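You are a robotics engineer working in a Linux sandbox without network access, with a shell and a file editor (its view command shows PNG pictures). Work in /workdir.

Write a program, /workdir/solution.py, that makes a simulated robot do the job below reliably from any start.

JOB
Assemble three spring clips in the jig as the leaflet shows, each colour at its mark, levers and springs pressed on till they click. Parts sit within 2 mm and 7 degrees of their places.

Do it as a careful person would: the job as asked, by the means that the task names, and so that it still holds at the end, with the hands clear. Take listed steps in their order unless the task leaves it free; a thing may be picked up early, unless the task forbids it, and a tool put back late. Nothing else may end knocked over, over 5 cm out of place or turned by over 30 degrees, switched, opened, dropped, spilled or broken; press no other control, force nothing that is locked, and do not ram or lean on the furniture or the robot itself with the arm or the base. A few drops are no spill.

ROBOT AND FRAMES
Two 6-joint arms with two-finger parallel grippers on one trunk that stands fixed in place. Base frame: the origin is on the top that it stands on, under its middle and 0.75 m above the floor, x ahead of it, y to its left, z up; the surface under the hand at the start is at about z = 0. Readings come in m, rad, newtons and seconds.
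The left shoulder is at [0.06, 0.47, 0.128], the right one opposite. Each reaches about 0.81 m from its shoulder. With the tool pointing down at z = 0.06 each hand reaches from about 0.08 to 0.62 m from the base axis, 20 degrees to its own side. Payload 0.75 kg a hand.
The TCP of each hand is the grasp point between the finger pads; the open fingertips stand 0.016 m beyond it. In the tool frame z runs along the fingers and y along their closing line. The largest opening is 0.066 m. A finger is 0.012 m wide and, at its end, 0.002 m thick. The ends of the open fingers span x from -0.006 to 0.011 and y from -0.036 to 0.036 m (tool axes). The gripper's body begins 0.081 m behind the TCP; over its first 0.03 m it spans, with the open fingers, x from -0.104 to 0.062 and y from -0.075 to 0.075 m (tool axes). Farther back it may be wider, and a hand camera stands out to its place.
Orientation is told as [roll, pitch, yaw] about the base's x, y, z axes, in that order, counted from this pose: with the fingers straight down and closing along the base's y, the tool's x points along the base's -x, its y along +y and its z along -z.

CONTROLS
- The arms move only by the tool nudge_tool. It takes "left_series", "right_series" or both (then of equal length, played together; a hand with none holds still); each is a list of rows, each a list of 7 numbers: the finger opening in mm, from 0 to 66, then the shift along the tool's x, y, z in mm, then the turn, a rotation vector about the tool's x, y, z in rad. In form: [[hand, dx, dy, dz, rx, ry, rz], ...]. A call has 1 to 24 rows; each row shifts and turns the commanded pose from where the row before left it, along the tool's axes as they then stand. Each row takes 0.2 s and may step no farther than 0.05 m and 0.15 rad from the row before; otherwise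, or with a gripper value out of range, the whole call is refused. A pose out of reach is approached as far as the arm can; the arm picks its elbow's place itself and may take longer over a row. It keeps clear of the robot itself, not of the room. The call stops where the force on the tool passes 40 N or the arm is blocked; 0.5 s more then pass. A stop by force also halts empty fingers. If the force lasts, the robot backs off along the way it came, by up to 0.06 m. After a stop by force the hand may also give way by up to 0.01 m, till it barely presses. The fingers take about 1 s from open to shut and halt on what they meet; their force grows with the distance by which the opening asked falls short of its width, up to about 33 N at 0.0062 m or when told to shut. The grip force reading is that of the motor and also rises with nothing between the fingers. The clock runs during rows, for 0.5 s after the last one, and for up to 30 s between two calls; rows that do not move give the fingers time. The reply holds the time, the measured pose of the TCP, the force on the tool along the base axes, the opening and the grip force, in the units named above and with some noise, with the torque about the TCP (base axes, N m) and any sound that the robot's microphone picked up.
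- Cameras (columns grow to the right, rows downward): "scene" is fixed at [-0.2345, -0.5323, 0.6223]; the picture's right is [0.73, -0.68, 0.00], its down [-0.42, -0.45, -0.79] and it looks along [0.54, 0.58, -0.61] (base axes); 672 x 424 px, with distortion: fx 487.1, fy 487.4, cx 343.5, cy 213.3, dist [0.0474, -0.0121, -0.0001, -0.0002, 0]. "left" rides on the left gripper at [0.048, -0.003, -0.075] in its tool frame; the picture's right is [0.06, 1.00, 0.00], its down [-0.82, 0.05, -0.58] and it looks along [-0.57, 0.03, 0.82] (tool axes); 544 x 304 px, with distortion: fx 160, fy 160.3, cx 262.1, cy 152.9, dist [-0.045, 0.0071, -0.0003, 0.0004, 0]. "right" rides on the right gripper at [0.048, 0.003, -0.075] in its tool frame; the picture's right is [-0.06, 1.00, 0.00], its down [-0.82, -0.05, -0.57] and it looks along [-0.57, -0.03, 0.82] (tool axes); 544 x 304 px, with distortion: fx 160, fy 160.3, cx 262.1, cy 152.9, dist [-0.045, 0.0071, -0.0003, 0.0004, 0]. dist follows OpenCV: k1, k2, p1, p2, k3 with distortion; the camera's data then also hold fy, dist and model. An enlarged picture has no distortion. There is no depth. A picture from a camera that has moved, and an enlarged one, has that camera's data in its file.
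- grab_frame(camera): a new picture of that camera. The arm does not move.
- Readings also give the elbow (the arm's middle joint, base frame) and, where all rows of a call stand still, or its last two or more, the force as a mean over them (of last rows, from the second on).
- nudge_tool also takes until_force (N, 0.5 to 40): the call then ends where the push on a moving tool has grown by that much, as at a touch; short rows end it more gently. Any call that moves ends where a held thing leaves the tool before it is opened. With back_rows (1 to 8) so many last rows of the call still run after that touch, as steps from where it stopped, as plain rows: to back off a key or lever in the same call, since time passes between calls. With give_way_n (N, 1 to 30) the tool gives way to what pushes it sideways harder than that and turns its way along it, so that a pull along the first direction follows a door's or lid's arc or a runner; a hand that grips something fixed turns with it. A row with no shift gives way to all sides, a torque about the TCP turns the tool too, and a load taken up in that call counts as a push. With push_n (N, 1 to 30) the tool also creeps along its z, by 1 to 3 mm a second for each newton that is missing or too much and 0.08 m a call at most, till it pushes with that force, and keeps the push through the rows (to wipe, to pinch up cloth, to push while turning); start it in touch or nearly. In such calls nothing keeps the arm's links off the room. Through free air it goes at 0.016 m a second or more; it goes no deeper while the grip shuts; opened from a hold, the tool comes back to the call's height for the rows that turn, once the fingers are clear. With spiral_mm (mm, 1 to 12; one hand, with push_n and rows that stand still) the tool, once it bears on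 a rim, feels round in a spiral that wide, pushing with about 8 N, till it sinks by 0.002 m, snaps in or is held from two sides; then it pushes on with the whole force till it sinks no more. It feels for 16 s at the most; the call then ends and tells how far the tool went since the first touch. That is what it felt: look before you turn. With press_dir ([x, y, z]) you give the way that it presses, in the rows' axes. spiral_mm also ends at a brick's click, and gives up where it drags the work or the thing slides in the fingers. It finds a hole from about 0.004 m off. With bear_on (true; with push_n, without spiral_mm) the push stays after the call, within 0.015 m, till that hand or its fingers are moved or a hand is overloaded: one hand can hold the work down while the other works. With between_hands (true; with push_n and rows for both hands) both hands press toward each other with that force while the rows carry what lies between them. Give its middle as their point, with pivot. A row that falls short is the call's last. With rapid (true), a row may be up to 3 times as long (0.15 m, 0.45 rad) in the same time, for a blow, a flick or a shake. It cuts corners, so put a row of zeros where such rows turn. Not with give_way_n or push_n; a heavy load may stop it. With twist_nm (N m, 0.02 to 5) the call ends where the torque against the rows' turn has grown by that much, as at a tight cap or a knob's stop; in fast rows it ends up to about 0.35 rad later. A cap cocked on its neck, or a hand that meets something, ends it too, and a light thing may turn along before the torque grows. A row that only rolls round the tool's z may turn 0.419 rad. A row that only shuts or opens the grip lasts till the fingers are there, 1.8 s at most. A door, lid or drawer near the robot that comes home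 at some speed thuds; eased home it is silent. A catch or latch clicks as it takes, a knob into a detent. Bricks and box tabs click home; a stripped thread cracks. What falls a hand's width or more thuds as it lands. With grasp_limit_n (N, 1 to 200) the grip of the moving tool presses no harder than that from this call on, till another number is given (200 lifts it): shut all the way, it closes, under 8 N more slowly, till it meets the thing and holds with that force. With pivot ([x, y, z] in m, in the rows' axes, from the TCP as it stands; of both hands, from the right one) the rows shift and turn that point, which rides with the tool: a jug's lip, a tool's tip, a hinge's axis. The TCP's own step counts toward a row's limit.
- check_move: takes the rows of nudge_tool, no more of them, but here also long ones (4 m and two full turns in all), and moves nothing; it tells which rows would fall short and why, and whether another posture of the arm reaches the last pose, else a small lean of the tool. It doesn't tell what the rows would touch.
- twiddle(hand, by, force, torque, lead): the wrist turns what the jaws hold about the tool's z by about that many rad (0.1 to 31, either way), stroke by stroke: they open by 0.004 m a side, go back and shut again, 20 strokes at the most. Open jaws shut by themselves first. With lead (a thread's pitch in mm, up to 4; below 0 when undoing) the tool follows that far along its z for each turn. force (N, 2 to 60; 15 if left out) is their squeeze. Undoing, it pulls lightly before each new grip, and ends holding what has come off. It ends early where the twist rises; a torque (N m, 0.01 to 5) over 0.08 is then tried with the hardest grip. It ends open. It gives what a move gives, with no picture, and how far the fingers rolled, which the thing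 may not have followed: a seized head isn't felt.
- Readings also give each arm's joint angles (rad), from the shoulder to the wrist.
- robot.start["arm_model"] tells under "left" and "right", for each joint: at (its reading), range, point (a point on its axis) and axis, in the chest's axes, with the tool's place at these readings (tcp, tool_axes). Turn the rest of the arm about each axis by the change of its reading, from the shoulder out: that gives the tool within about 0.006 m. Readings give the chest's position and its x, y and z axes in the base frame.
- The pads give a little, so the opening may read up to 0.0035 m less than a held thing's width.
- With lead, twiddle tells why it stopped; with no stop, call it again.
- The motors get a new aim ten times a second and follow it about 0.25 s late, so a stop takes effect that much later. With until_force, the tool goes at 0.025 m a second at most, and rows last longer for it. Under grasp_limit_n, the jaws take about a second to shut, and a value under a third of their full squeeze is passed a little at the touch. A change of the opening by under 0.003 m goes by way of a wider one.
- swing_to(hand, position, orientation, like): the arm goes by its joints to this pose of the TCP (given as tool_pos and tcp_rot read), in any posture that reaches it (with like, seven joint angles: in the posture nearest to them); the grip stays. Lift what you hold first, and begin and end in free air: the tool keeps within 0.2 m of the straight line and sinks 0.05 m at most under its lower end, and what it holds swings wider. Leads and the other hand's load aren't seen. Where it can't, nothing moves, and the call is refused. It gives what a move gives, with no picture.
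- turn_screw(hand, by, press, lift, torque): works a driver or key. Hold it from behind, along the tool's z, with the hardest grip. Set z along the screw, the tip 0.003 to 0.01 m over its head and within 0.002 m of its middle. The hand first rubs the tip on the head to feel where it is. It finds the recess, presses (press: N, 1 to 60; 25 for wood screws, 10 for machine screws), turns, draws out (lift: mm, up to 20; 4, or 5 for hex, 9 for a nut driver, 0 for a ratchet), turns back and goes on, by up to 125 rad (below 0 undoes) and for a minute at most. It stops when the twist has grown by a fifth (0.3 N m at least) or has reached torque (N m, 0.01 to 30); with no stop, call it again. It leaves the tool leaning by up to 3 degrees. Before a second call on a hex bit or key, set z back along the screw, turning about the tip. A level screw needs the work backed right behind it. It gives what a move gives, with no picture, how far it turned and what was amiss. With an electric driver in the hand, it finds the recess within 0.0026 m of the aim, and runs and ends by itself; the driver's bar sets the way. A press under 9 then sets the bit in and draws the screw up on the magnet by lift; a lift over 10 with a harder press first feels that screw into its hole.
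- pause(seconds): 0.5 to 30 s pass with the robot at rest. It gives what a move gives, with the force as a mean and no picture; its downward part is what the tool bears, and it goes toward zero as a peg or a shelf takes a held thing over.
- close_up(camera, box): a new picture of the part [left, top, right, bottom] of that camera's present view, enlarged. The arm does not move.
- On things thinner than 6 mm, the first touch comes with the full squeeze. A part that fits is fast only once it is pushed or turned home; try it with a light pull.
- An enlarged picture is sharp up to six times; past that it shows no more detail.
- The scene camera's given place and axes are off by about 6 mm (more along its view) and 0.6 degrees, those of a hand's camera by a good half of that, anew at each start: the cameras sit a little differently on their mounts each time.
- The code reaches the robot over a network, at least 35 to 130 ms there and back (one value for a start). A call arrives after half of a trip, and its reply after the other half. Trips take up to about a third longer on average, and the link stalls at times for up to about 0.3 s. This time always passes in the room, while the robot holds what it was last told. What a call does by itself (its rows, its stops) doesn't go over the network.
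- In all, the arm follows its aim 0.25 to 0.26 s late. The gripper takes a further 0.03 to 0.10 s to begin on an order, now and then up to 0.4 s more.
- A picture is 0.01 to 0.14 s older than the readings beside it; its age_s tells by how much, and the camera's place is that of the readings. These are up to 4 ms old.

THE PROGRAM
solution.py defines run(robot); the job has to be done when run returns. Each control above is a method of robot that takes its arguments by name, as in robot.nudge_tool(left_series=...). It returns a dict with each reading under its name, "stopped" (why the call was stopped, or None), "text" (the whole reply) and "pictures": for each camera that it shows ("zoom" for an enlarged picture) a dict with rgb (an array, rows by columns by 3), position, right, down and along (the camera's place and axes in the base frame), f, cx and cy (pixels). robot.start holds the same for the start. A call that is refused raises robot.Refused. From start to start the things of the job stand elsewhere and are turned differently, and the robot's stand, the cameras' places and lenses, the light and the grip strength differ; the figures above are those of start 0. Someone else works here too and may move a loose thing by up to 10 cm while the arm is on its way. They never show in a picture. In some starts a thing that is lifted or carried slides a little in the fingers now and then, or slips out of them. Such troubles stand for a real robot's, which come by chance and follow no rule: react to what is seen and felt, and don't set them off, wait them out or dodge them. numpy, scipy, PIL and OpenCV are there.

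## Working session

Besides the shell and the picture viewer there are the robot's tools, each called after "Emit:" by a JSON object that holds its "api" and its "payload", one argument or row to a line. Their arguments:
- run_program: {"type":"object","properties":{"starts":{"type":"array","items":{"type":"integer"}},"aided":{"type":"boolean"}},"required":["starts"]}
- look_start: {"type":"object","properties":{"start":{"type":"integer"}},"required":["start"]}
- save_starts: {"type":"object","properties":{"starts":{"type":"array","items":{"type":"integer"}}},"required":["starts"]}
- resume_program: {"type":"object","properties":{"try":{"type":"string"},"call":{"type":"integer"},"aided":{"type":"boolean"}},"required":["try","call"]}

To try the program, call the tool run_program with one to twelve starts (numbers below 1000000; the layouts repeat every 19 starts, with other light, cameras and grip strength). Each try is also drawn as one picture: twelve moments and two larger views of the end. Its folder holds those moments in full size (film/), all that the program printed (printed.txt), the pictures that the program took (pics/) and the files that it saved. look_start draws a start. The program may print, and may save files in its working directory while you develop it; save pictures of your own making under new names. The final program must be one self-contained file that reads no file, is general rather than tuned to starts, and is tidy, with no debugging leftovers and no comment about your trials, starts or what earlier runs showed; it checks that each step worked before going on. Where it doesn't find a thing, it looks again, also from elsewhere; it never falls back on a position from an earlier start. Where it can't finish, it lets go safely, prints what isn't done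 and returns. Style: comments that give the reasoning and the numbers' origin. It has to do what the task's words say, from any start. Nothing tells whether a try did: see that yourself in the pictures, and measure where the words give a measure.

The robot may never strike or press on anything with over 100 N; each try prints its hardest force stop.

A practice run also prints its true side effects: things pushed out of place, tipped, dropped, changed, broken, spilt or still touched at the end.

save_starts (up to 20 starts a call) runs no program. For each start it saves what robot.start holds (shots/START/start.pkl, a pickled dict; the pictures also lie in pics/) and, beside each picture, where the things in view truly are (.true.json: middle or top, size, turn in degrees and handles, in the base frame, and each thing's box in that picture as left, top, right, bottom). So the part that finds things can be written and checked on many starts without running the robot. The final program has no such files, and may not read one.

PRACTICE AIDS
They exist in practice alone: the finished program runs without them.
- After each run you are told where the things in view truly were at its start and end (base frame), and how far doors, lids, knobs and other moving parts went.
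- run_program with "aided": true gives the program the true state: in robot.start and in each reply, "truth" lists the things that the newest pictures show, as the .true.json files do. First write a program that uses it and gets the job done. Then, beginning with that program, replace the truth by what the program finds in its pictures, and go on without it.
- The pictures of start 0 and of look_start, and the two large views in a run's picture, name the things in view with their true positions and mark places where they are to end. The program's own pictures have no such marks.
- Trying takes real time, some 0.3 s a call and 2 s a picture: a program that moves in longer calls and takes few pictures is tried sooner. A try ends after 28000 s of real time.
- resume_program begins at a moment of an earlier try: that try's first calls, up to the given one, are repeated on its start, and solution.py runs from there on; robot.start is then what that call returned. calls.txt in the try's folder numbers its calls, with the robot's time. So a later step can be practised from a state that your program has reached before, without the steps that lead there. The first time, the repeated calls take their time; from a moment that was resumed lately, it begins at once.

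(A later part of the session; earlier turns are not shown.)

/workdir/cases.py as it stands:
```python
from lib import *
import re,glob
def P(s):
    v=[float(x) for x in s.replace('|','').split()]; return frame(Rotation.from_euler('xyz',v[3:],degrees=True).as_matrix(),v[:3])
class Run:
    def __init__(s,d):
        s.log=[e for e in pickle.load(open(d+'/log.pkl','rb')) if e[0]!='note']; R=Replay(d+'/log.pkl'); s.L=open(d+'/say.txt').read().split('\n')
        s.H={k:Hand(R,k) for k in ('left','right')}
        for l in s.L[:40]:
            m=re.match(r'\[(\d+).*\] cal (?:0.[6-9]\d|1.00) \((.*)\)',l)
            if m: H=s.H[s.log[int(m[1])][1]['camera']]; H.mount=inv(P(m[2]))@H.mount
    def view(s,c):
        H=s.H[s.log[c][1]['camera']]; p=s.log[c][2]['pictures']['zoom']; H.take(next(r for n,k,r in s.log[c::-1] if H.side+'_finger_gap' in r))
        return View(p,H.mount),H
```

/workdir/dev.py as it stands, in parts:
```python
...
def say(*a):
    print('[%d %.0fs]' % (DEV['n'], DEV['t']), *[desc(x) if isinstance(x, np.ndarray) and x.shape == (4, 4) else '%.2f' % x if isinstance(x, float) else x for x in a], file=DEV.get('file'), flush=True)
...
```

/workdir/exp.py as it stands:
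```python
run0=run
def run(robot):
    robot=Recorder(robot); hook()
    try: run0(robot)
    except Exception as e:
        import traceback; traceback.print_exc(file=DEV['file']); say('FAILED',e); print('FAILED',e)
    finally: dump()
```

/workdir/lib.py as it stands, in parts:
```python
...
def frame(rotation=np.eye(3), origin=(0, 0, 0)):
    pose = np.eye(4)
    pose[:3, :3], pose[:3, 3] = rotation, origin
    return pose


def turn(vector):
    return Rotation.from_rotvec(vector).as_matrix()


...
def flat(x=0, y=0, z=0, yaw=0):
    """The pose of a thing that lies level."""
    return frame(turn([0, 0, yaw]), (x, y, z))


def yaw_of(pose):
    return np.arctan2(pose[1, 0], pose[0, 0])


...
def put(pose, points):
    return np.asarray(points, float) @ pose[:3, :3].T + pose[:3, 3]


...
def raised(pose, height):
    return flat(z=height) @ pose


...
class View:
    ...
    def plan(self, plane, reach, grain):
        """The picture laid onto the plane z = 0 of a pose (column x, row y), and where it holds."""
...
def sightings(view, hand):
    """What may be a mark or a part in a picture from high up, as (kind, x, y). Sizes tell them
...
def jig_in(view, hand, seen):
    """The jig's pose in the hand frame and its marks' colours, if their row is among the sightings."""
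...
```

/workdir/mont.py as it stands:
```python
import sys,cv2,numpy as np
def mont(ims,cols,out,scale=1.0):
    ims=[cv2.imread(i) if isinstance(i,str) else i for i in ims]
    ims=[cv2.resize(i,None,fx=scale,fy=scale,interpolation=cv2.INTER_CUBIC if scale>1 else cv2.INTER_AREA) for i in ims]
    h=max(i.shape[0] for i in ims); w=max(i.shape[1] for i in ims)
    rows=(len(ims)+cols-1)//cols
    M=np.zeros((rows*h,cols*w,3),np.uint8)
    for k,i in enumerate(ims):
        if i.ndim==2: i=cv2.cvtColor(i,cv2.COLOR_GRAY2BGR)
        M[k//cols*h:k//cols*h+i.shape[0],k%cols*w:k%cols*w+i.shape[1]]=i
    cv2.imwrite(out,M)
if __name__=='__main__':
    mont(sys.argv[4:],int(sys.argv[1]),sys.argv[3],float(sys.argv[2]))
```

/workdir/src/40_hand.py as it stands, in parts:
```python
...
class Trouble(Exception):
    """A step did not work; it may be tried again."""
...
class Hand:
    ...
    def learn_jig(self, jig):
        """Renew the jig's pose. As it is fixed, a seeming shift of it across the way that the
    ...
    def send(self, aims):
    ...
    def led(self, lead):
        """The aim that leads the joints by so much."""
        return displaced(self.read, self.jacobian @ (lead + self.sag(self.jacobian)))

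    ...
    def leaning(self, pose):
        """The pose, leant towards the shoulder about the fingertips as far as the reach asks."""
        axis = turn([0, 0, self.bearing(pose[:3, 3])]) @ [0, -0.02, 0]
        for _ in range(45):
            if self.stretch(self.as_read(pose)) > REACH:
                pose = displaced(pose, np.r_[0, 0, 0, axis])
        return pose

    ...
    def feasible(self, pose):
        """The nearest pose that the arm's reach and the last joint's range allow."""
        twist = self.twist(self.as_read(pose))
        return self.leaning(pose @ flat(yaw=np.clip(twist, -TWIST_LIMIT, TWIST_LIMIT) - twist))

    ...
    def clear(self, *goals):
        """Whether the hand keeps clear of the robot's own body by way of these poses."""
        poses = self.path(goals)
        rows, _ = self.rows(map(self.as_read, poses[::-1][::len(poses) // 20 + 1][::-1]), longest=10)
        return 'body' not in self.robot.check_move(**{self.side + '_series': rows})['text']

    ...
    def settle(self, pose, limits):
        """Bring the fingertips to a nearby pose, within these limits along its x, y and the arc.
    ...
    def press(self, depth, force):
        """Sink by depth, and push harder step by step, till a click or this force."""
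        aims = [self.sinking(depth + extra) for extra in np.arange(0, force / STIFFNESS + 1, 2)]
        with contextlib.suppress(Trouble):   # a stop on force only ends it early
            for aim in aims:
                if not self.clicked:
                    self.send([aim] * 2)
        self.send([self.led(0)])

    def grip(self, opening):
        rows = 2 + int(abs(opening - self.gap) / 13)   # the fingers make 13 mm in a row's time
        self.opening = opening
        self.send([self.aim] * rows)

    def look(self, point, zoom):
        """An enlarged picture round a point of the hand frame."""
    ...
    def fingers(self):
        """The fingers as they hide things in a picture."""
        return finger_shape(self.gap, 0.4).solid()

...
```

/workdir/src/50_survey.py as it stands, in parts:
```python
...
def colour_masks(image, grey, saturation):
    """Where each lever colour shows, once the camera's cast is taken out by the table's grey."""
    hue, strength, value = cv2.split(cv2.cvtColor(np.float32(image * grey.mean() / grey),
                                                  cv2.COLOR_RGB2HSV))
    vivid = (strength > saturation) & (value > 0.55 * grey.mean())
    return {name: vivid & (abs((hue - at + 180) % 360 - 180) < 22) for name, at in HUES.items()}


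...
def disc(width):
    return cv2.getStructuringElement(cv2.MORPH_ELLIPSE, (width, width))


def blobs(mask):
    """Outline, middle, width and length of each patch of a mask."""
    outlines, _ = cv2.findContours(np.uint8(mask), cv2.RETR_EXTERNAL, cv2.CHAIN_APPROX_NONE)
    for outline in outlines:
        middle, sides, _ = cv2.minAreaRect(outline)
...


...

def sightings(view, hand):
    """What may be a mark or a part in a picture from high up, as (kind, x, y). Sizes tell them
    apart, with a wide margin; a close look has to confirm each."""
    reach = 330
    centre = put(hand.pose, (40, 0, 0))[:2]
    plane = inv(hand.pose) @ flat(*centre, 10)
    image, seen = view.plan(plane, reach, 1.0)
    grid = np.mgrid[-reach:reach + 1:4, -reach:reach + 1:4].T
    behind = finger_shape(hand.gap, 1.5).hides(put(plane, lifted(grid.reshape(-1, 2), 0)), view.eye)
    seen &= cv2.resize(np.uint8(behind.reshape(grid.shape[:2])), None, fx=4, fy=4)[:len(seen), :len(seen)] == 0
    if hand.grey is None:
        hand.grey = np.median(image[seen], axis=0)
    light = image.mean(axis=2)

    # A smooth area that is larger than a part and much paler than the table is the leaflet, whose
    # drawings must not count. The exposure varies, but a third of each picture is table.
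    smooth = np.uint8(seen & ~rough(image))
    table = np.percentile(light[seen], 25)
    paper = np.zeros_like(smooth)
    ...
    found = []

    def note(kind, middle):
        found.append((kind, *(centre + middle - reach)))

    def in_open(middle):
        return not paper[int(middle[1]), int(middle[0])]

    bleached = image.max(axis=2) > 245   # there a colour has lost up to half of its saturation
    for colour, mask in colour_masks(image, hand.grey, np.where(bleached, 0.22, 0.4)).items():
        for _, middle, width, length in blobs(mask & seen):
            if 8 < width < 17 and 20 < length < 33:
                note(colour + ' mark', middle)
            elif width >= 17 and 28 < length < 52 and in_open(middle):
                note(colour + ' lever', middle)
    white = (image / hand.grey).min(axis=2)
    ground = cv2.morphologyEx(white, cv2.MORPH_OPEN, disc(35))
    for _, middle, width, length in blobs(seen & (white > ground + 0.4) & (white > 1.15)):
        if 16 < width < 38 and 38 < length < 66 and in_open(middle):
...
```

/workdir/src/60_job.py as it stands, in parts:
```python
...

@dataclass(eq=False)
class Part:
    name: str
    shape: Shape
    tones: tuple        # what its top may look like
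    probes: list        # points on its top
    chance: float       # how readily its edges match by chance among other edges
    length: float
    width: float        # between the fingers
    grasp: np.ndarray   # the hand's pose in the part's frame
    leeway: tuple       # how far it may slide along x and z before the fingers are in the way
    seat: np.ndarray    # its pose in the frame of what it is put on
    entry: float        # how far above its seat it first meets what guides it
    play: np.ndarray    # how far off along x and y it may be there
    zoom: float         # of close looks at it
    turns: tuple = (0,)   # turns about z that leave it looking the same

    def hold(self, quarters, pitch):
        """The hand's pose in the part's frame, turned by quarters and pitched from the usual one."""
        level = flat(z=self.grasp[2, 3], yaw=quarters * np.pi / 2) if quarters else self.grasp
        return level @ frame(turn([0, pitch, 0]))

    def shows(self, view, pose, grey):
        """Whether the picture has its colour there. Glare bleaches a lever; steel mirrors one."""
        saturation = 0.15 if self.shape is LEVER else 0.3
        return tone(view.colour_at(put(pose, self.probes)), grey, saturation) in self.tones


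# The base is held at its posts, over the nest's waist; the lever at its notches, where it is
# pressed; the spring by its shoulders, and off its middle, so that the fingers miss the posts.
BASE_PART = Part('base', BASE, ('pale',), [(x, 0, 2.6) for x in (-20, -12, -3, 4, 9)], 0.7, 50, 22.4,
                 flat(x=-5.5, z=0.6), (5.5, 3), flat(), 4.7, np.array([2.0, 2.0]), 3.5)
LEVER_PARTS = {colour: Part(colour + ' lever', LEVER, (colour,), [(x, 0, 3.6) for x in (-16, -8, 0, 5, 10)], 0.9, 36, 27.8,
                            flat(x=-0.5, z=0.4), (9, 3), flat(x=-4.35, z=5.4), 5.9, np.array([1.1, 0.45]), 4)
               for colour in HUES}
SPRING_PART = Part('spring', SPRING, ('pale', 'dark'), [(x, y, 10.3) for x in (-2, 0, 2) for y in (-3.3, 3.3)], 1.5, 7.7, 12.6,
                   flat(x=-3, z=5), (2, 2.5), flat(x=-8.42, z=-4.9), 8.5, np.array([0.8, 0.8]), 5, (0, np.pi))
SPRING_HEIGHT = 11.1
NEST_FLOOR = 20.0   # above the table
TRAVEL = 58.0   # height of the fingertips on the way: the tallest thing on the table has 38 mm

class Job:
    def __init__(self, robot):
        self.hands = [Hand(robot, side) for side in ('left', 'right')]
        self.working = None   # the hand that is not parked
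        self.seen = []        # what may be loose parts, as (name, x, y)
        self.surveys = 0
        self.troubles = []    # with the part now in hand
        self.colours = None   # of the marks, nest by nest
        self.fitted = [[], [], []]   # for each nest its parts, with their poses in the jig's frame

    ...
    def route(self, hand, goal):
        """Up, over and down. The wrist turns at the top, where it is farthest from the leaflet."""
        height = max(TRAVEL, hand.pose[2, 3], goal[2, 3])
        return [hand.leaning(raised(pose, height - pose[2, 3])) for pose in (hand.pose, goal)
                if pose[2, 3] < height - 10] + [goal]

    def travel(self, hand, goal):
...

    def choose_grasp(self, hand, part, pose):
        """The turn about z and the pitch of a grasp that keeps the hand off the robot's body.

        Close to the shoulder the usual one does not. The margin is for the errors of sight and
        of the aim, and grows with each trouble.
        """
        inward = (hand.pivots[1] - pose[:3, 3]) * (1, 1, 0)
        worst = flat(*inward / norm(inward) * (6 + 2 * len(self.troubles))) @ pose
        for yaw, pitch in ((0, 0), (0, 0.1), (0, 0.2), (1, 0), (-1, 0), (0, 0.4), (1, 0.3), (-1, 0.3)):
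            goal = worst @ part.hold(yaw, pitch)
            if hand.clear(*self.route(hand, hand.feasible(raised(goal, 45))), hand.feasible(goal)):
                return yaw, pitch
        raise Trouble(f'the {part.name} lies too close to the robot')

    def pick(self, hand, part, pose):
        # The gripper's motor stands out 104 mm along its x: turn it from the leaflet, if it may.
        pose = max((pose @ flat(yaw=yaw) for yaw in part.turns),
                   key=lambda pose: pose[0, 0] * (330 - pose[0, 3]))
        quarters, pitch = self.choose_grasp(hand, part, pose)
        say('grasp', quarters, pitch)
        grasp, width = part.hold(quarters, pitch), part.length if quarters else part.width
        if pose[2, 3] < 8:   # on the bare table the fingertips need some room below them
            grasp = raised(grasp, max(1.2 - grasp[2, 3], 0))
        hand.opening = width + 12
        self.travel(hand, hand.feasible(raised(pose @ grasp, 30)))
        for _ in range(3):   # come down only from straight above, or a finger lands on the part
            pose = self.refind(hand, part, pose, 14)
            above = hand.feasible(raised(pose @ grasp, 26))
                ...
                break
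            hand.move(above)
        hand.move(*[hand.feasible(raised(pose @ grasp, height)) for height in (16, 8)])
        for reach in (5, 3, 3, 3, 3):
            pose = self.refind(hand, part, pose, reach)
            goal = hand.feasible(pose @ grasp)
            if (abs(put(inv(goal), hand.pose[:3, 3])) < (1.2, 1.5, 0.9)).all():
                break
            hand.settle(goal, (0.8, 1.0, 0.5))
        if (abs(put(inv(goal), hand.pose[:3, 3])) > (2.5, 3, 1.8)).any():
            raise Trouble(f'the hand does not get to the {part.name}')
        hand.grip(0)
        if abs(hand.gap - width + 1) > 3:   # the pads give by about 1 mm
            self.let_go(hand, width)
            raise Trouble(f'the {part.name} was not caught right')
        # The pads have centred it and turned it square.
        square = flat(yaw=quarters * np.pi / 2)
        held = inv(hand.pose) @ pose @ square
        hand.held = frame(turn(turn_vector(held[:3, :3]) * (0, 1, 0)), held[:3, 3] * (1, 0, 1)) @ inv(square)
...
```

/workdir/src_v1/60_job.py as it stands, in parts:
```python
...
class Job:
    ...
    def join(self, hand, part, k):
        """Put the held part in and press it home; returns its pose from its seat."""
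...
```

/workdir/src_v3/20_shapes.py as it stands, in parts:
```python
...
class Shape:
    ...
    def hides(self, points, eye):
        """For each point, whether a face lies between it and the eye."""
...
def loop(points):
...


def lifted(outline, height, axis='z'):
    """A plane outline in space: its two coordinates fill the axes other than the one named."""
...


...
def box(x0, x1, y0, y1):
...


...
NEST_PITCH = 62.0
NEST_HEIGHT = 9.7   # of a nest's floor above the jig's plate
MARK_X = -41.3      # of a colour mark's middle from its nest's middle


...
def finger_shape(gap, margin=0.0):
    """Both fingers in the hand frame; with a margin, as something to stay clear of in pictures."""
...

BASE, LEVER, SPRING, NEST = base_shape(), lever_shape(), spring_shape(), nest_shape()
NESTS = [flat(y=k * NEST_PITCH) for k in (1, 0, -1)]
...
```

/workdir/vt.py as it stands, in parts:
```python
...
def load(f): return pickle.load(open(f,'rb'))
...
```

```bash
cd /workdir && python3 - <<'EOF'
import pickle,numpy as np,cv2
from mont import mont
ims=[]
for run in ('028_start40','028_start38'):
    L=pickle.load(open(f'runs/{run}/log.pkl','rb'))
    ims.append(cv2.resize(L[0][2]['pictures']['scene']['rgb'][:,:,::-1],(544,304)))
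    n=0
    for i,(nm,k,r) in enumerate(L):
        if nm=='close_up' and k['box'][2]-k['box'][0]==272 and (i<22 or run.endswith('38') and 217<i<245):
            im=r['pictures']['zoom']['rgb'][:,:,::-1].copy(); cv2.putText(im,f'{i} {k["camera"]}',(5,20),0,.6,(0,255,0),2); ims.append(im)
print(len(ims)); mont(ims[:20],4,'v/a.png',.8)
import json,glob
for s in range(19):
    for t in json.load(open(f'shots/{s}/pics/000_scene.true.json'))['things']:
        if 'leaflet' in t['name']: print(s,{k:v for k,v in t.items() if k!='name'})
EOF
```

```text
26
0 {'centre': [0.537, -0.09, 0.133], 'size': [0.42, 0.193, 0.265], 'yaw': -89.0, 'tilt': 0, 'foot_top_z': [0.0, 0.265], 'box': [364, 53, 620, 267]}
1 {'centre': [0.593, 0.027, 0.133], 'size': [0.42, 0.193, 0.265], 'yaw': -90.0, 'tilt': 0, 'foot_top_z': [0.0, 0.265], 'box': [134, -3, 355, 176]}
2 {'centre': [0.58, -0.036, 0.133], 'size': [0.42, 0.193, 0.265], 'yaw': -90.0, 'tilt': 0, 'foot_top_z': [0.0, 0.265], 'box': [217, -1, 433, 119]}
4 {'centre': [0.588, -0.133, 0.133], 'size': [0.42, 0.193, 0.265], 'yaw': -97.0, 'tilt': 0, 'foot_top_z': [0.0, 0.265], 'box': [351, -5, 641, 141]}
5 {'centre': [0.544, -0.014, 0.133], 'size': [0.42, 0.193, 0.265], 'yaw': -80.0, 'tilt': 0, 'foot_top_z': [0.0, 0.265], 'box': [140, 110, 376, 309]}
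6 {'centre': [0.539, 0.02, 0.133], 'size': [0.42, 0.193, 0.265], 'yaw': -93.0, 'tilt': 0, 'foot_top_z': [0.0, 0.265], 'box': [327, 7, 576, 243]}
7 {'centre': [0.581, -0.051, 0.133], 'size': [0.42, 0.193, 0.265], 'yaw': -86.0, 'tilt': 0, 'foot_top_z': [0.0, 0.265], 'box': [259, -1, 453, 129]}
8 {'centre': [0.509, 0.047, 0.133], 'size': [0.42, 0.193, 0.265], 'yaw': -101.0, 'tilt': 0, 'foot_top_z': [0.0, 0.265], 'box': [318, 69, 532, 274]}
9 {'centre': [0.543, 0.075, 0.133], 'size': [0.42, 0.193, 0.265], 'yaw': -88.0, 'tilt': 0, 'foot_top_z': [0.0, 0.265], 'box': [26, 101, 320, 324]}
10 {'centre': [0.596, 0.008, 0.133], 'size': [0.42, 0.193, 0.265], 'yaw': -81.0, 'tilt': 0, 'foot_top_z': [0.0, 0.265], 'box': [68, -3, 320, 195]}
11 {'centre': [0.521, 0.004, 0.133], 'size': [0.42, 0.193, 0.265], 'yaw': -73.0, 'tilt': 0, 'foot_top_z': [0.0, 0.265], 'box': [53, 17, 319, 286]}
12 {'centre': [0.561, -0.081, 0.133], 'size': [0.42, 0.193, 0.265], 'yaw': -91.0, 'tilt': 0, 'foot_top_z': [0.0, 0.265], 'box': [382, 11, 596, 229]}
13 {'centre': [0.602, 0.062, 0.133], 'size': [0.42, 0.193, 0.265], 'yaw': -87.0, 'tilt': 0, 'foot_top_z': [0.0, 0.265], 'box': [301, -4, 579, 161]}
14 {'centre': [0.592, -0.076, 0.133], 'size': [0.42, 0.193, 0.265], 'yaw': -83.0, 'tilt': 0, 'foot_top_z': [0.0, 0.265], 'box': [224, -2, 413, 155]}
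15 {'centre': [0.575, -0.083, 0.133], 'size': [0.42, 0.193, 0.265], 'yaw': -90.0, 'tilt': 0, 'foot_top_z': [0.0, 0.265], 'box': [311, 12, 506, 156]}
16 {'centre': [0.572, -0.139, 0.133], 'size': [0.42, 0.193, 0.265], 'yaw': -93.0, 'tilt': 0, 'foot_top_z': [0.0, 0.265], 'box': [275, -1, 488, 110]}
17 {'centre': [0.54, -0.15, 0.133], 'size': [0.42, 0.193, 0.265], 'yaw': -90.0, 'tilt': 0, 'foot_top_z': [0.0, 0.265], 'box': [278, -3, 538, 151]}
18 {'centre': [0.53, -0.071, 0.133], 'size': [0.42, 0.193, 0.265], 'yaw': -93.0, 'tilt': 0, 'foot_top_z': [0.0, 0.265], 'box': [289, 25, 480, 136]}
```

View /workdir/v/a.png

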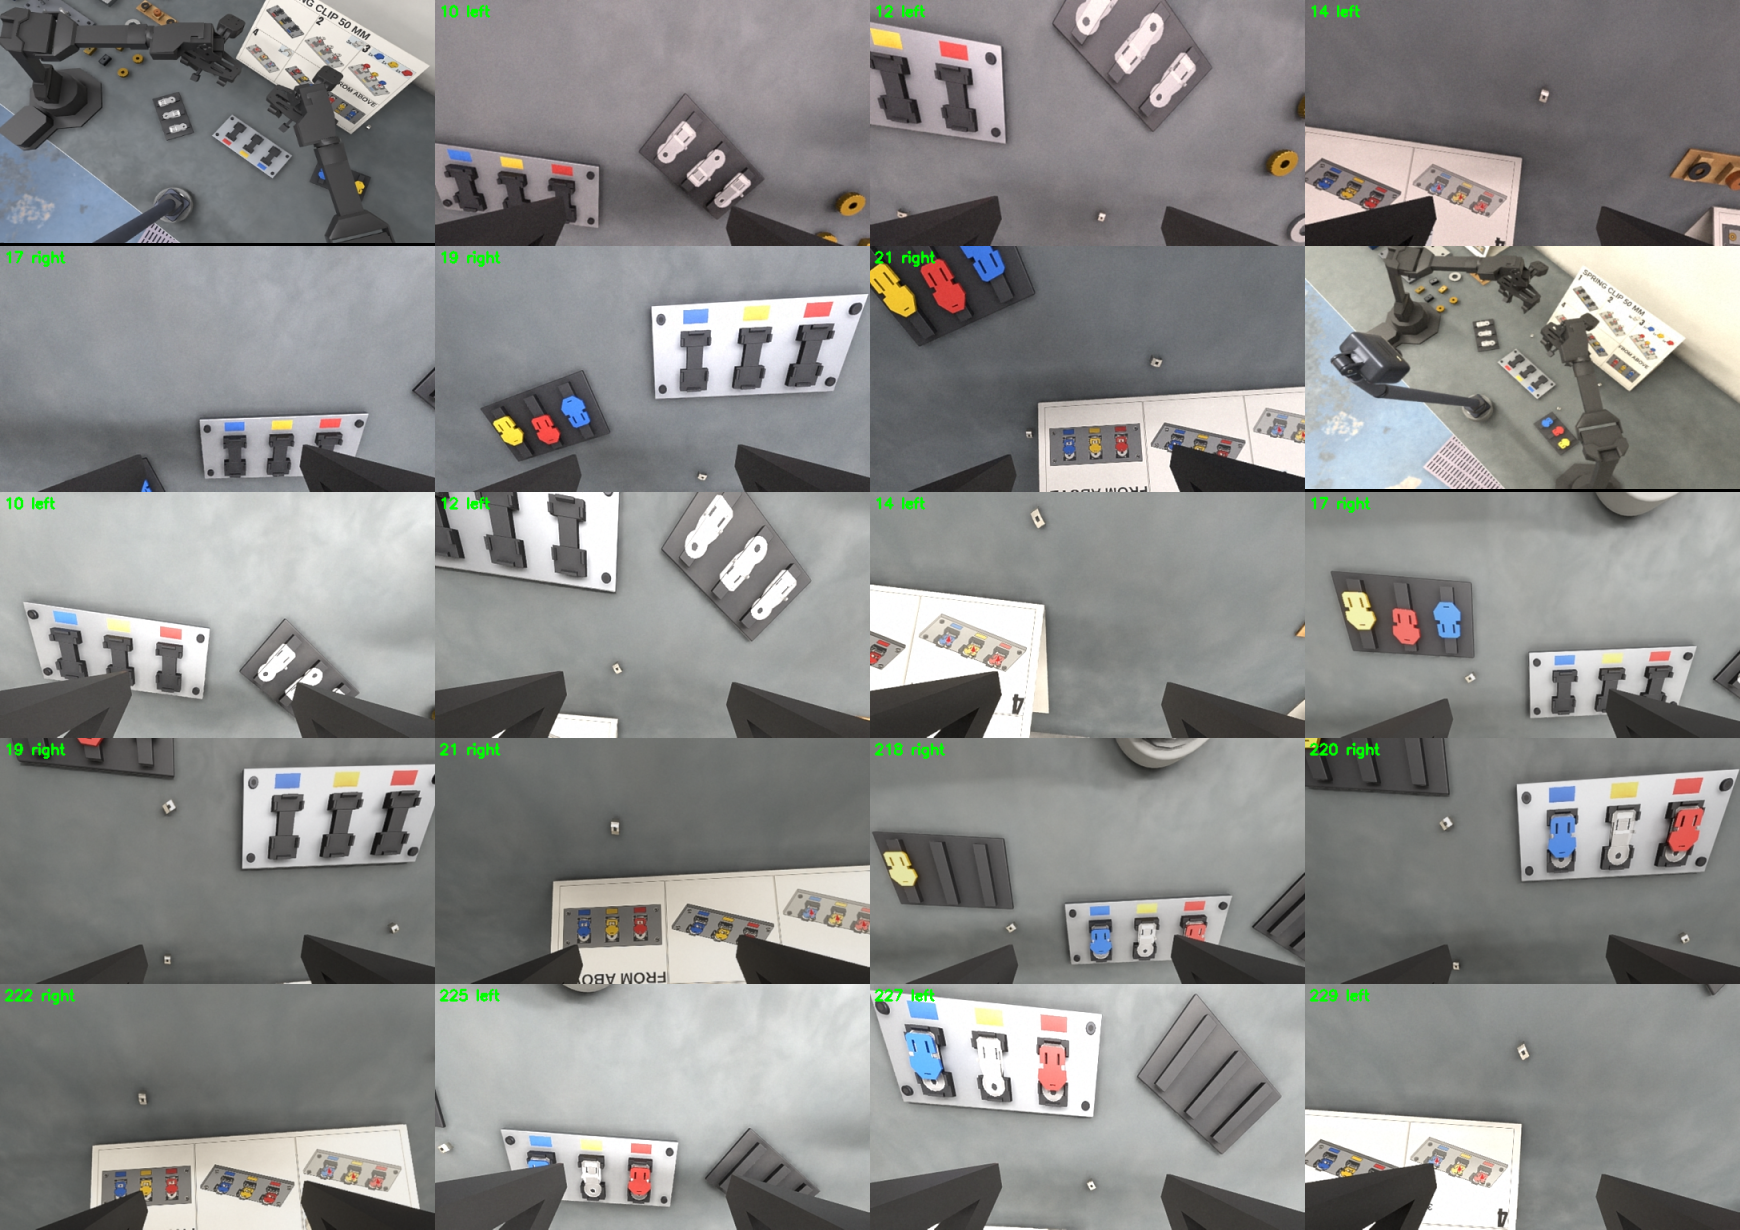

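```bash
cd /workdir && cat > t_y.py <<'EOF'
from cases import *
R=Run('runs/028_start38')
for c in (10,12,14,17,19,21,218):
    v,H=R.view(c); f=sightings(v,H); j=jig_in(v,H,f)
    if j and c<30: H.learn_jig(j[0])
    print(c,H.grey,[(k,int(x),int(y)) for k,x,y in f])
    if c in (17,218):
        p=v.smooth[145,62] if c==17 else v.smooth[160,35]
        print(p, cv2.cvtColor(np.float32(p*H.grey.mean()/H.grey)[None,None],cv2.COLOR_RGB2HSV))
EOF
python3 t_y.py
```

```text
10 [187.399 190.295 188.788] [('red mark', 199, 69), ('yellow mark', 196, 8), ('blue mark', 191, -52), ('base', 228, 201)]
12 [187.399 190.295 188.788] [('base', 268, 286), ('base', 239, 245), ('base', 216, 201), ('spring', 359, 111)]
14 [187.399 190.295 188.788] [('red mark', 533, -137), ('spring', 361, 118)]
17 [149.103 151.21  148.083] [('red mark', 224, 42), ('red lever', 171, -266), ('blue mark', 222, -77), ('blue lever', 168, -214), ('spring', 237, -201)]
[243.248 243.202 177.566] [[[ 56.802   0.265 243.839]]]
19 [149.103 151.21  148.083] [('red mark', 223, 31), ('yellow mark', 221, -24), ('blue mark', 218, -81), ('spring', 380, 73), ('spring', 233, -204), ('spring', 411, -238)]
21 [149.103 151.21  148.083] [('red mark', 558, 145), ('spring', 399, -210)]
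218 [149.103 151.21  148.083] [('red mark', 243, 68), ('red mark', 209, 61), ('blue mark', 205, -61), ('spring', 217, -183)]
[230.53  229.244 166.685] [[[ 55.712   0.272 231.09 ]]]
```

```bash
cd /workdir && cat > t_sat.py <<'EOF'
from cases import *
import lib
rows=[]
for d in sorted(glob.glob('runs/02[78]*')):
    R=Run(d); n=0; o=[]
    for c,(name,k,r) in enumerate(R.log[:24]):
        if name=='close_up' and k['box'][2]-k['box'][0]==272 and n<6:
            v,H=R.view(c); n+=1; f=sightings(v,H)
            h,s,val=cv2.split(cv2.cvtColor(np.float32(v.smooth*H.grey.mean()/H.grey),cv2.COLOR_RGB2HSV))
            m=cv2.erode(np.uint8((s>0.10)&(abs(h-48)<22)&(val>0.55*H.grey.mean())),np.ones((5,5)))
            N,lab,st,_=cv2.connectedComponentsWithStats(m)
            o+=['%.2f/%d/%d'%(np.median(s[lab==i]),np.median(v.smooth.max(2)[lab==i]),st[i,4]) for i in range(1,N) if st[i,4]>150 and np.median(s[lab==i])<0.42]
    print(d[5:],' '.join(o))
EOF
python3 t_sat.py
```

```text
027_start10 0.12/210/2759 0.12/211/3301 0.11/225/549 0.13/181/359 0.11/228/264 0.16/98/373 0.11/226/362 0.11/229/7871
027_start12 0.14/209/358 0.11/202/1649 0.12/189/458 0.12/192/1157 0.26/161/271
027_start16 0.16/133/1516 0.11/243/375 0.11/211/191
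027_start20 0.17/134/1146
027_start21 0.11/215/170 0.11/205/1078 0.15/110/488
027_start22 0.12/208/357 0.12/179/429 0.13/153/298 0.13/254/1611 0.12/254/599
027_start24 0.14/151/607 0.12/222/276 0.12/219/518
027_start25 0.40/240/212 0.35/254/415 0.11/231/1812 0.16/130/432 0.37/254/940 0.11/209/429 0.11/216/1352
027_start32 
027_start33 0.13/195/1007 0.13/163/763 0.37/254/1241 0.21/173/192
027_start34 0.13/209/282 0.15/137/526 0.12/202/621 0.11/206/1412 0.26/178/234
027_start36 0.13/201/1774 0.28/183/274 0.15/129/1660 0.11/230/703 0.11/239/157 0.11/222/13915 0.28/184/260 0.11/248/1776
028_start10 0.12/226/8416 0.11/242/1121 0.16/105/361 0.11/229/7581 0.11/231/571
028_start12 0.14/208/345 0.11/202/2141 0.12/190/1846 0.24/159/270
028_start16 0.11/243/414 0.16/137/1565
028_start21 0.11/213/155 0.11/219/426 0.11/209/1375 0.15/110/449
028_start22 0.12/205/224 0.12/197/230 0.12/195/248 0.12/192/211 0.12/185/343 0.12/211/243 0.13/148/353 0.13/254/1841 0.13/254/953 0.12/220/160
028_start25 0.40/241/212 0.35/254/414 0.11/242/153 0.11/231/1664 0.16/133/480 0.38/254/928 0.11/210/405 0.11/216/1157
028_start32 
028_start33 0.13/193/1026 0.13/163/827 0.37/254/1234 0.11/214/260 0.28/187/173
028_start37 0.11/227/1511 0.11/231/321 0.11/230/183 0.13/164/851 0.39/254/1016
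028_start38 0.26/254/256 0.13/238/211 0.27/199/294 0.12/253/284 0.13/220/226 0.27/242/1309 0.35/243/209 0.11/191/3807 0.17/161/162
028_start39 0.15/124/1524 0.11/211/1416
028_start40 0.16/107/348
```

```bash
cd /workdir && python3 - <<'EOF'
def sub(f,a,b,n=1):
    s=open(f).read(); assert s.count(a)>=1,(f,a); assert n!=1 or s.count(a)==1,(f,a,s.count(a)); open(f,'w').write(s.replace(a,b))
S='src/50_survey.py'
sub(S,"""    bleached = image.max(axis=2) > 245   # there a colour has lost up to half of its saturation
    for colour, mask in colour_masks(image, hand.grey, np.where(bleached, 0.22, 0.4)).items():
""","""    # Glare bleaches yellow to a saturation of 0.26; bright paper has up to 0.13.
    saturation = np.interp(image.max(axis=2), (150, 220), (0.4, 0.18))
    for colour, mask in colour_masks(image, hand.grey, saturation).items():
""")
sub(S,"""def sightings(view, hand):
""","""def table_plan(view, hand, centre, reach):
    \"\"\"A level plan of 1 mm grain round a point, and where it shows more than the fingers.\"\"\"
    plane = inv(hand.pose) @ flat(*centre)
    image, seen = view.plan(plane, reach, 1.0)
    grid = np.mgrid[-reach:reach + 1:4, -reach:reach + 1:4].T
    behind = finger_shape(hand.gap, 1.5).hides(put(plane, lifted(grid.reshape(-1, 2), 0)), view.eye)
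    behind = behind.reshape(grid.shape[:2]).repeat(4, axis=0).repeat(4, axis=1)
    return image, seen & ~behind[:len(seen), :len(seen)]


def sightings(view, hand):
""")
sub(S,"""    plane = inv(hand.pose) @ flat(*centre, 10)
    image, seen = view.plan(plane, reach, 1.0)
    grid = np.mgrid[-reach:reach + 1:4, -reach:reach + 1:4].T
    behind = finger_shape(hand.gap, 1.5).hides(put(plane, lifted(grid.reshape(-1, 2), 0)), view.eye)
    seen &= cv2.resize(np.uint8(behind.reshape(grid.shape[:2])), None, fx=4, fy=4)[:len(seen), :len(seen)] == 0
""","""    image, seen = table_plan(view, hand, (*centre, 10), reach)
""")
open(S,'a').write('''@dataclass
class Leaflet:
    """As much of the leaflet as showed. It stands loose, and leans back by 1 mm in 2 from its foot."""
    foot: np.ndarray   # the middle of its lower edge, with x to the back
    half: float        # of that edge's length

    def depth(self, pose):
        """How far the gripper's body comes into it at this pose, with a margin of 8 mm."""
        x, y, z = put(inv(self.foot) @ pose, BODY).T
        return max(np.minimum(x - z / 2, self.half - abs(y)).max() + 8, 0)

    def backed(self, pose):
        """The pose, drawn back till the body, of 140 mm radius when pitched, is free to turn."""
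        x, _, z = put(inv(self.foot) @ pose, (0, 0, 60))
        return flat(*-max(x - z / 2 + 140, 0) * self.foot[:3, 0]) @ pose


def leaflet_near(view, hand, place):
    """The leaflet, if it shows round this place: a large pale patch that is not the jig."""
    reach = 160
    image, seen = table_plan(view, hand, (*place, hand.jig[2, 3] - NEST_FLOOR), reach)
    grid = np.mgrid[-reach:reach + 1, -reach:reach + 1].T + place
    light = image.mean(axis=2)
    pale = seen & (light > 1.4 * np.percentile(light[seen], 20)) & (grid[..., 0] > hand.jig[0, 3] + 60)
    found = None
    for outline, _, _, _ in blobs(cv2.morphologyEx(np.uint8(pale), cv2.MORPH_CLOSE, disc(5))):
        if cv2.contourArea(outline) > 2000:   # a base has half of that
            # Its foot is the longest straight stretch on the robot's side.
            for yaw in np.radians(np.arange(-30, 31)):
                x, y, _ = put(flat(yaw=-yaw), lifted(outline[:, 0] - reach + place, 0)).T
                edge = y[x < x.min() + 2.5]
                if np.ptp(edge) / 2 > (found.half if found else 15):
                    middle = flat(x.min(), edge.min() + np.ptp(edge) / 2, hand.jig[2, 3] - NEST_FLOOR)
                    found = Leaflet(flat(yaw=yaw) @ middle, np.ptp(edge) / 2)
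    return found


''')
sub('src/20_shapes.py',"""NEST_HEIGHT = 9.7   # of a nest's floor above the jig's plate
""","""NEST_HEIGHT = 9.7   # of a nest's floor above the jig's plate
NEST_FLOOR = 20.0   # and above the table
""")
sub('src/20_shapes.py',"""BASE, LEVER, SPRING, NEST =""","""# Points round the underside of the gripper's body, whose size is stated, in the hand frame.
BODY = np.concatenate([np.linspace(*edge, 12) for edge in loop(lifted(box(-62, 104, -75, 75), 97))])
BASE, LEVER, SPRING, NEST =""")
J='src/60_job.py'
sub(J,"NEST_FLOOR = 20.0   # above the table\n","")
sub(J,"""        \"\"\"Up, over and down. The wrist turns at the top, where it is farthest from the leaflet.\"\"\"
        height = max(TRAVEL, hand.pose[2, 3], goal[2, 3])
        return [hand.leaning(raised(pose, height - pose[2, 3])) for pose in (hand.pose, goal)
                if pose[2, 3] < height - 10] + [goal]
""","""        \"\"\"Up, over and down; straight away from the leaflet at first, and straight to it at last.\"\"\"
        height = max(TRAVEL, hand.pose[2, 3], goal[2, 3])
        ends = []
        for pose in (hand.pose, goal):
            high = raised(pose, height - pose[2, 3])
            stops = [pose, high, self.leaflet.backed(high) if self.leaflet else high]
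            ends.append([hand.leaning(stop) for before, stop in zip(stops, stops[1:])
                         if norm(stop - before) > 10])
        return ends[0] + ends[1][::-1] + [goal]
""")
sub(J,"""        self.surveys = 0
""","""        self.surveys = 0
        self.leaflet = None   # as far as it is near the part now to be picked up
""")
s=open(J).read()
a=s.index("    def choose_grasp"); b=s.index("        say('grasp'")
s=s[:a]+'''    def choose_grasp(self, hand, part, pose):
        """The part's pose and the turn and pitch of a grasp that clears the leaflet and the robot.

        The margin from the shoulder is for the errors of sight and aim; it grows with each trouble.
        """
        def depth(option):
            goal = hand.feasible(option[0] @ part.hold(*option[1:]))
            return self.leaflet.depth(goal) if self.leaflet else 0

        self.leaflet = leaflet_near(hand.look(put(inv(hand.pose), pose[:3, 3]), 1.8), hand, pose[:2, 3])
        say('leaflet', *([self.leaflet.foot, self.leaflet.half] if self.leaflet else []))
        # The gripper's motor stands out along its x: at far places it had better face the robot.
        poses = sorted((pose @ flat(yaw=yaw) for yaw in part.turns),
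                       key=lambda pose: pose[0, 0] * (pose[0, 3] - 330))
        inward = (hand.pivots[1] - pose[:3, 3]) * (1, 1, 0)
        margin = flat(*inward / norm(inward) * (6 + 2 * len(self.troubles)))
        for option in sorted(((pose, *grasp) for grasp in GRASPS for pose in poses), key=depth):
            goal = margin @ option[0] @ part.hold(*option[1:])
            if hand.clear(*self.route(hand, hand.feasible(raised(goal, 45))), hand.feasible(goal)):
                say('depth', depth(option))
                return option
        raise Trouble(f'the {part.name} lies too close to the robot')

    def pick(self, hand, part, pose):
        pose, quarters, pitch = self.choose_grasp(hand, part, pose)
'''+s[b:]
s=s.replace("""TRAVEL = 58.0""","""# Quarter turns and pitch of the hand on a part, the handiest first. Pitched by more than 0.5, the
# gripper's motor would come down to the height of the jig.
GRASPS = [(0, 0), (0, 0.1), (0, -0.1), (0, 0.2), (0, -0.2), (1, 0), (-1, 0), (0, 0.4), (0, -0.4),
          (1, 0.3), (-1, 0.3), (0, 0.5), (0, -0.6)]
TRAVEL = 58.0""")
open(J,'w').write(s)
EOF
./build.sh exp.py; cat > t_leaf.py <<'EOF'
from cases import *
import json
for d in sorted(glob.glob('runs/028*')):
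    R=Run(d); s=int(d.split('start')[1])%19
    tr=[t for t in json.load(open(f'shots/{s}/pics/000_scene.true.json'))['things'] if 'leaflet' in t['name']]
    if not tr: continue
    t=tr[0]; F=flat(t['centre'][0]*1e3,t['centre'][1]*1e3,0,np.radians(t['yaw']+90))@flat(-96)
    n=0
    for c,(name,k,r) in enumerate(R.log[:24]):
        if name=='close_up' and k['box'][2]-k['box'][0]==272 and n<6:
            v,H=R.view(c); n+=1; f=sightings(v,H); j=jig_in(v,H,f)
            if j: H.learn_jig(j[0])
            if n%3==0 and H.jig is not None:
                place=put(F,(-20,180 if H.side=='left' else -180,0))[:2]
                L=leaflet_near(v,H,place)
                if L: X=inv(F)@L.foot; print(d[-2:],H.side,'x %.0f yaw %.0f  y %.0f..%.0f'%(X[0,3],np.degrees(yaw_of(X)),X[1,3]-L.half,X[1,3]+L.half))
                else: print(d[-2:],H.side,None)
EOF
python3 t_leaf.py; python3 t_y.py | cut -c1-200
```

```text
10 right x 5 yaw -2  y -220..-23
12 right x 5 yaw 2  y -215..-20
16 left x 11 yaw 2  y 22..197
16 right x 7 yaw 3  y -211..-19
21 left x -3 yaw -5  y 20..208
21 right x 0 yaw 0  y -208..-20
25 right x 2 yaw -0  y -211..-19
32 left x 6 yaw -4  y 19..207
32 right x -10 yaw 8  y -202..-19
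33 left x 6 yaw 1  y 15..207
33 right x 11 yaw -2  y -218..-23
37 left x 15 yaw -0  y 22..208
37 right x 12 yaw -1  y -205..-18
38 left x -1 yaw -3  y 20..209
38 right x 18 yaw -1  y -215..-21
39 left x 2 yaw 1  y 20..202
39 right x -2 yaw -1  y -207..-20
40 left x -3 yaw -5  y 20..208
40 right x 0 yaw -1  y -207..-20
10 [187.447 190.358 188.847] [('red mark', 199, 68), ('yellow mark', 196, 8), ('blue mark', 191, -52), ('base', 228, 201)]
12 [187.447 190.358 188.847] [('base', 268, 286), ('base', 239, 245), ('base', 216, 201), ('spring', 359, 111)]
14 [187.447 190.358 188.847] [('red mark', 520, 42), ('red mark', 533, -137), ('yellow mark', 507, 11), ('spring', 361, 118)]
17 [149.121 151.224 148.093] [('red mark', 224, 42), ('red lever', 171, -266), ('yellow mark', 223, -17), ('yellow lever', 152, -314), ('blue mark', 222, -77), ('blue lever', 168, -214), ('spring', 23
[243.248 243.202 177.566] [[[ 56.808   0.265 243.833]]]
19 [149.121 151.224 148.093] [('red mark', 208, 58), ('yellow mark', 207, -2), ('blue mark', 205, -63), ('spring', 373, 101), ('spring', 222, -187), ('spring', 394, -218)]
21 [149.121 151.224 148.093] [('spring', 398, -210)]
218 [149.121 151.224 148.093] [('red mark', 207, 62), ('yellow mark', 206, 0), ('yellow lever', 136, -294), ('blue mark', 205, -61), ('spring', 218, -182)]
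[230.53  229.244 166.685] [[[ 55.719   0.272 231.084]]]
```

```bash
cd /workdir && for s in 16 25 38 37; do echo == $s; grep -B7 -A9 -E "TROUBLE the (base|spring)" runs/028_start$s/say.txt | grep -v "every row" | cut -c1-150; done; grep -c "" runs/028_start32/say.txt; python3 t_st.py 'runs/028*'
```

```text
== 16
[72 100s]   settle True 2 calls 2s [-0.8 -0.5 -7.3] -> [-0.64 -0.69 -0.23 -2.58  0.18 -3.86]
[80 115s]   fit base 0.92 (-2.82 18.17 -94.22 | 0.3 -0.4 1.0)
[80 115s]   identify 0.92 0.45 [1.79  1.726 1.713]
[80 115s] located base right (175.34 -23.03 0.68 | 0.0 0.0 0.8)
[81 115s] grasp 0 0
[83 117s]   fit base 0.00 (17.13 11.45 -30.32 | 0.0 -0.1 4.0)
[83 117s] TROUBLE the base is no longer where it was
[87 122s]   jig 0.83 (278.87 -43.78 21.37 | -0.2 0.2 2.0)
[87 122s]   fit base 0.24 (1.38 -3.37 -22.12 | 0.8 1.7 -0.8)
[87 122s] base in seat (-3.32 -3.44 6.48 | 1.3 1.6 -0.6) [0.499 0.487 0.504]
[94 136s]   fit base 0.90 (-2.18 5.04 -82.30 | -0.5 0.5 -176.4)
[94 136s]   identify 0.90 0.62 [1.595 1.528 1.513]
[94 136s] located base left (200.59 204.62 12.99 | 0.0 0.0 -176.2)
[95 136s] grasp 0 0
[98 145s]   fit base 0.85 (11.66 -0.48 -31.25 | 0.2 -1.9 -0.1)
== 25
[277 382s]   identify 0.43 0.71 [0.859 0.708 0.36 ]
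[280 389s]   fit spring 1.00 (56.36 2.44 -179.20 | -0.2 0.5 5.8)
[280 389s]   identify 1.00 0.45 [1.446 1.377 1.302]
[280 389s] located spring right (351.46 -48.88 10.65 | 0.0 0.0 5.6)
[281 389s] grasp 0 0
[284 399s]   fit spring 0.17 (14.64 -10.86 -27.25 | -0.4 0.2 6.4)
[284 399s] TROUBLE the spring is no longer where it was
[289 410s]   jig 0.83 (284.44 -52.32 19.71 | 0.2 0.0 -0.1)
[289 410s]   fit spring 0.26 (2.82 -0.64 -23.01 | 1.9 0.1 0.7)
[289 410s] spring in seat (-0.01 0.68 9.37 | 1.8 -0.2 0.4) [1.472 0.567 0.521]
[295 421s]   fit spring 0.89 (53.81 1.17 -183.53 | 0.3 0.0 143.4)
[295 421s]   identify 0.89 0.45 [1.416 1.341 1.245]
[295 421s] located spring right (356.35 -97.48 3.80 | 0.0 0.0 143.6)
[296 421s] grasp 0 0
[299 430s]   fit spring 0.94 (7.70 -0.32 -36.22 | 0.1 0.0 0.3)
== 38
[313 450s] RESULT yellow lever 1 True (-0.27 -0.71 -0.03 | -0.0 -0.0 -0.1)
[316 460s]   fit spring 0.91 (54.61 4.82 -193.70 | -0.2 -1.2 122.4)
[316 460s]   identify 0.91 0.45 [1.359 1.338 1.348]
[316 460s] located spring left (363.25 116.26 3.83 | 0.0 0.0 122.4)
[317 460s] grasp 0 0
[320 467s]   fit spring 0.02 (10.62 -13.21 -40.87 | -0.1 -0.0 4.6)
[320 467s] TROUBLE the spring is no longer where it was
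[324 474s]   jig 0.86 (237.07 1.64 19.70 | 0.2 -0.1 -0.5)
[324 474s]   fit spring 0.22 (2.49 0.74 -30.00 | 0.1 -0.5 -0.3)
[324 474s] spring in seat (0.01 0.11 0.97 | -0.2 -0.5 -0.2) [1.35  0.448 0.406]
[330 484s]   fit spring 0.83 (58.15 2.88 -180.95 | -0.2 -0.3 64.0)
[330 484s]   identify 0.83 0.45 [1.357 1.321 1.279]
[330 484s] located spring left (339.77 201.26 3.30 | 0.0 0.0 64.0)
[331 484s] grasp 0 0
[334 492s]   fit spring 1.00 (8.05 -4.08 -37.13 | 0.4 0.0 -0.6)
== 37
[384 570s] grasp 0 0
[387 578s]   fit spring 0.98 (3.61 -0.95 -41.15 | -0.2 -0.1 0.4)
[389 580s]   fit spring 0.85 (3.81 -0.60 -13.49 | -0.4 -0.1 -0.5)
[391 582s]   settle True 2 calls 2s [-0.2  0.9 -8.5] -> [-0.36 -0.92  0.1   3.23 -2.02  3.03]
[392 582s]   fit spring 0.88 (2.61 0.51 -4.69 | -0.2 -0.1 -0.1)
[393 584s] held (2.08 0.00 -2.49 | 0.0 0.0 0.0) 12.00
[397 593s]   fit spring 0.89 (1.75 -0.09 -2.49 | -0.2 0.1 0.4)
[397 593s] TROUBLE the spring has slid too far in the fingers
[401 598s]   settle True 2 calls 2s [ 0.7  2.3 -7.2] -> [ 0.58  0.32 -1.2  -3.16  0.59 -2.8 ]
[409 613s]   fit spring 1.00 (6.71 -11.10 -92.31 | 0.1 0.5 -1.1)
[409 613s]   identify 1.00 0.45 [1.469 1.381 1.269]
[409 613s] located spring left (136.58 -10.97 3.73 | 0.0 0.0 -1.2)
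[410 613s] grasp 0 0
[412 615s]   fit spring 1.00 (3.95 -0.95 -39.71 | 0.0 0.0 -0.6)
[414 617s]   fit spring 0.96 (2.76 -0.07 -13.50 | -0.0 0.1 0.1)
[417 622s]   settle True 3 calls 5s [-0.2 -0.1 -8.5] -> [-0.03 -0.25  0.4  -0.34  2.02  3.37]
347
base   pick    0 n 30 c 5.0 f  0%|400 n  7 c 5.0 f  0%|480 n  4 c 5.5 f  0%|520 n  8 c 4.5 f  0%|                    |                    |                    
base   hover                     |400 n 19 c 3.4 f  0%|480 n 14 c 4.6 f  0%|520 n  8 c 4.1 f  0%|                    |565 n  6 c 4.5 f  0%|                    
base   push                      |                    |                    |                    |                    |                    |                    
lever  pick    0 n 36 c 5.6 f  0%|400 n  2 c 4.5 f  0%|480 n  3 c 4.3 f  0%|520 n  3 c 4.7 f  0%|                    |                    |                    
lever  hover                     |400 n 23 c 7.5 f  4%|480 n 15 c 8.3 f  7%|520 n 11 c 9.5 f  0%|545 n  2 c 3.5 f  0%|                    |                    
lever  push                      |                    |                    |                    |                    |                    |                    
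spring pick    0 n  8 c 4.1 f  0%|400 n 10 c 3.6 f  0%|480 n  6 c 6.8 f 17%|520 n  8 c 5.4 f  0%|545 n  5 c12.0 f 20%|565 n  1 c 5.0 f  0%|580 n  1 c15.0 f  0%
spring hover                     |400 n 19 c 6.9 f  0%|480 n 16 c 7.2 f  6%|520 n  7 c 6.0 f  0%|                    |                    |                    
spring push                      |400 n 16 c 3.9 f  0%|480 n 12 c 3.5 f  0%|520 n  7 c 2.7 f  0%|                    |                    |                    
```

```bash
cd /workdir && python3 - <<'EOF'
import glob,re,numpy as np
D=[]
for d in sorted(glob.glob('runs/028*')):
    L=open(d+'/say.txt').read().split('\n')
    for i,l in enumerate(L):
        m=re.search(r'\] held \((\S+) \S+ (\S+)',l)
        if m:
            f=re.search(r'fit (\w+) \S+ \((\S+) (\S+) (\S+)',L[i-1])
            if f: D.append((float(m[1])-float(f[2]),float(m[2])-float(f[4]),f[1],d[-2:],l[:12]))
D.sort(key=lambda x:-abs(x[0])-abs(x[1]))
for x in D[:10]: print(np.round(x[:2],2),x[2:])
print(len(D),np.std([x[:2] for x in D],0))
EOF
python3 t_set.py 028_start37 left 388 394; cat moved.py | head -30
```

```text
[-0.44  2.4 ] ('spring', '21', '[427 650s] h')
[-0.53  2.2 ] ('spring', '37', '[393 584s] h')
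[-0.07  2.41] ('spring', '39', '[363 538s] h')
[0.4  2.03] ('base', '25', '[72 99s] hel')
[-0.41 -1.6 ] ('spring', '22', '[368 556s] h')
[-0.13  1.72] ('spring', '39', '[400 593s] h')
[0.86 0.62] ('spring', '32', '[415 687s] h')
[1.04 0.41] ('spring', '10', '[394 591s] h')
[-0.63  0.8 ] ('spring', '32', '[467 767s] h')
[0.38 1.01] ('spring', '38', '[436 634s] h')
129 [0.29291719 0.53142803]
# distance of each located part from its true start place; slides of held parts between sights
import json,re,glob,sys,numpy as np
for d in sorted(glob.glob('runs/'+sys.argv[1])):
    s=int(d.split('start')[1])%19; T={}
    for f in glob.glob(f'shots/{s}/pics/*.true.json'):
        for t in json.load(open(f))['things']: T[(t['name'],*t['centre'][:2])]=t
    out=[]
    for l in open(d+'/say.txt'):
        m=re.search(r'\[(\d+).*located (.*) (left|right) \((\S+) (\S+)',l)
        if m:
            k=m[2].split(); p=np.array([float(m[4]),float(m[5])])
            ds=[np.hypot(*(p-1000*np.array(c))) for n,*c in T if all(w in n for w in k) and 'clip' in n]
            out.append('%s%s:%.0f'%(k[-1][0],m[1],min(ds+[999])))
    print(d,*out)Traceback (most recent call last):
  File "/workdir/t_set.py", line 20, in <module>
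    print('sag',s,'drag',d,'q',q)
                ^
NameError: name 's' is not defined. Did you mean: 'os'?
```

```bash
cd /workdir && python3 - <<'EOF'
def sub(f,a,b,n=1):
    s=open(f).read(); assert s.count(a)>=1,(f,a); assert n!=1 or s.count(a)==1,(f,a,s.count(a)); open(f,'w').write(s.replace(a,b))
H='src/40_hand.py'
sub(H,"""                    self.send([aim] * 2)
        self.send([self.led(0)])
""","""                    self.send([aim] * 2)
        self.relax()

    def relax(self):
        \"\"\"Take the lead off the joints, so that none presses or slides on.\"\"\"
        self.send([self.led(0)])
""")
sub('src/60_job.py',"""            hand.settle(goal, (0.8, 1.0, 0.5))
""","""            hand.settle(goal, (0.8, 1.0, 0.5))
            hand.relax()
""")
EOF
./build.sh exp.py; cat > tri.sh <<'EOF'
for d in runs/$1*; do echo == $d $(grep -c "heard: snap" $d/say.txt) snaps; grep -E "TROUBLE|STOPPED|FAILED|TEXT|grasp [^0]|grasp 0 [^0]|grasp 0 0\.|depth [^0]" $d/say.txt | cut -c1-150 | grep -v "heard: snap" | head -${2:-12}; done
EOF
```

```text
(no output)
```

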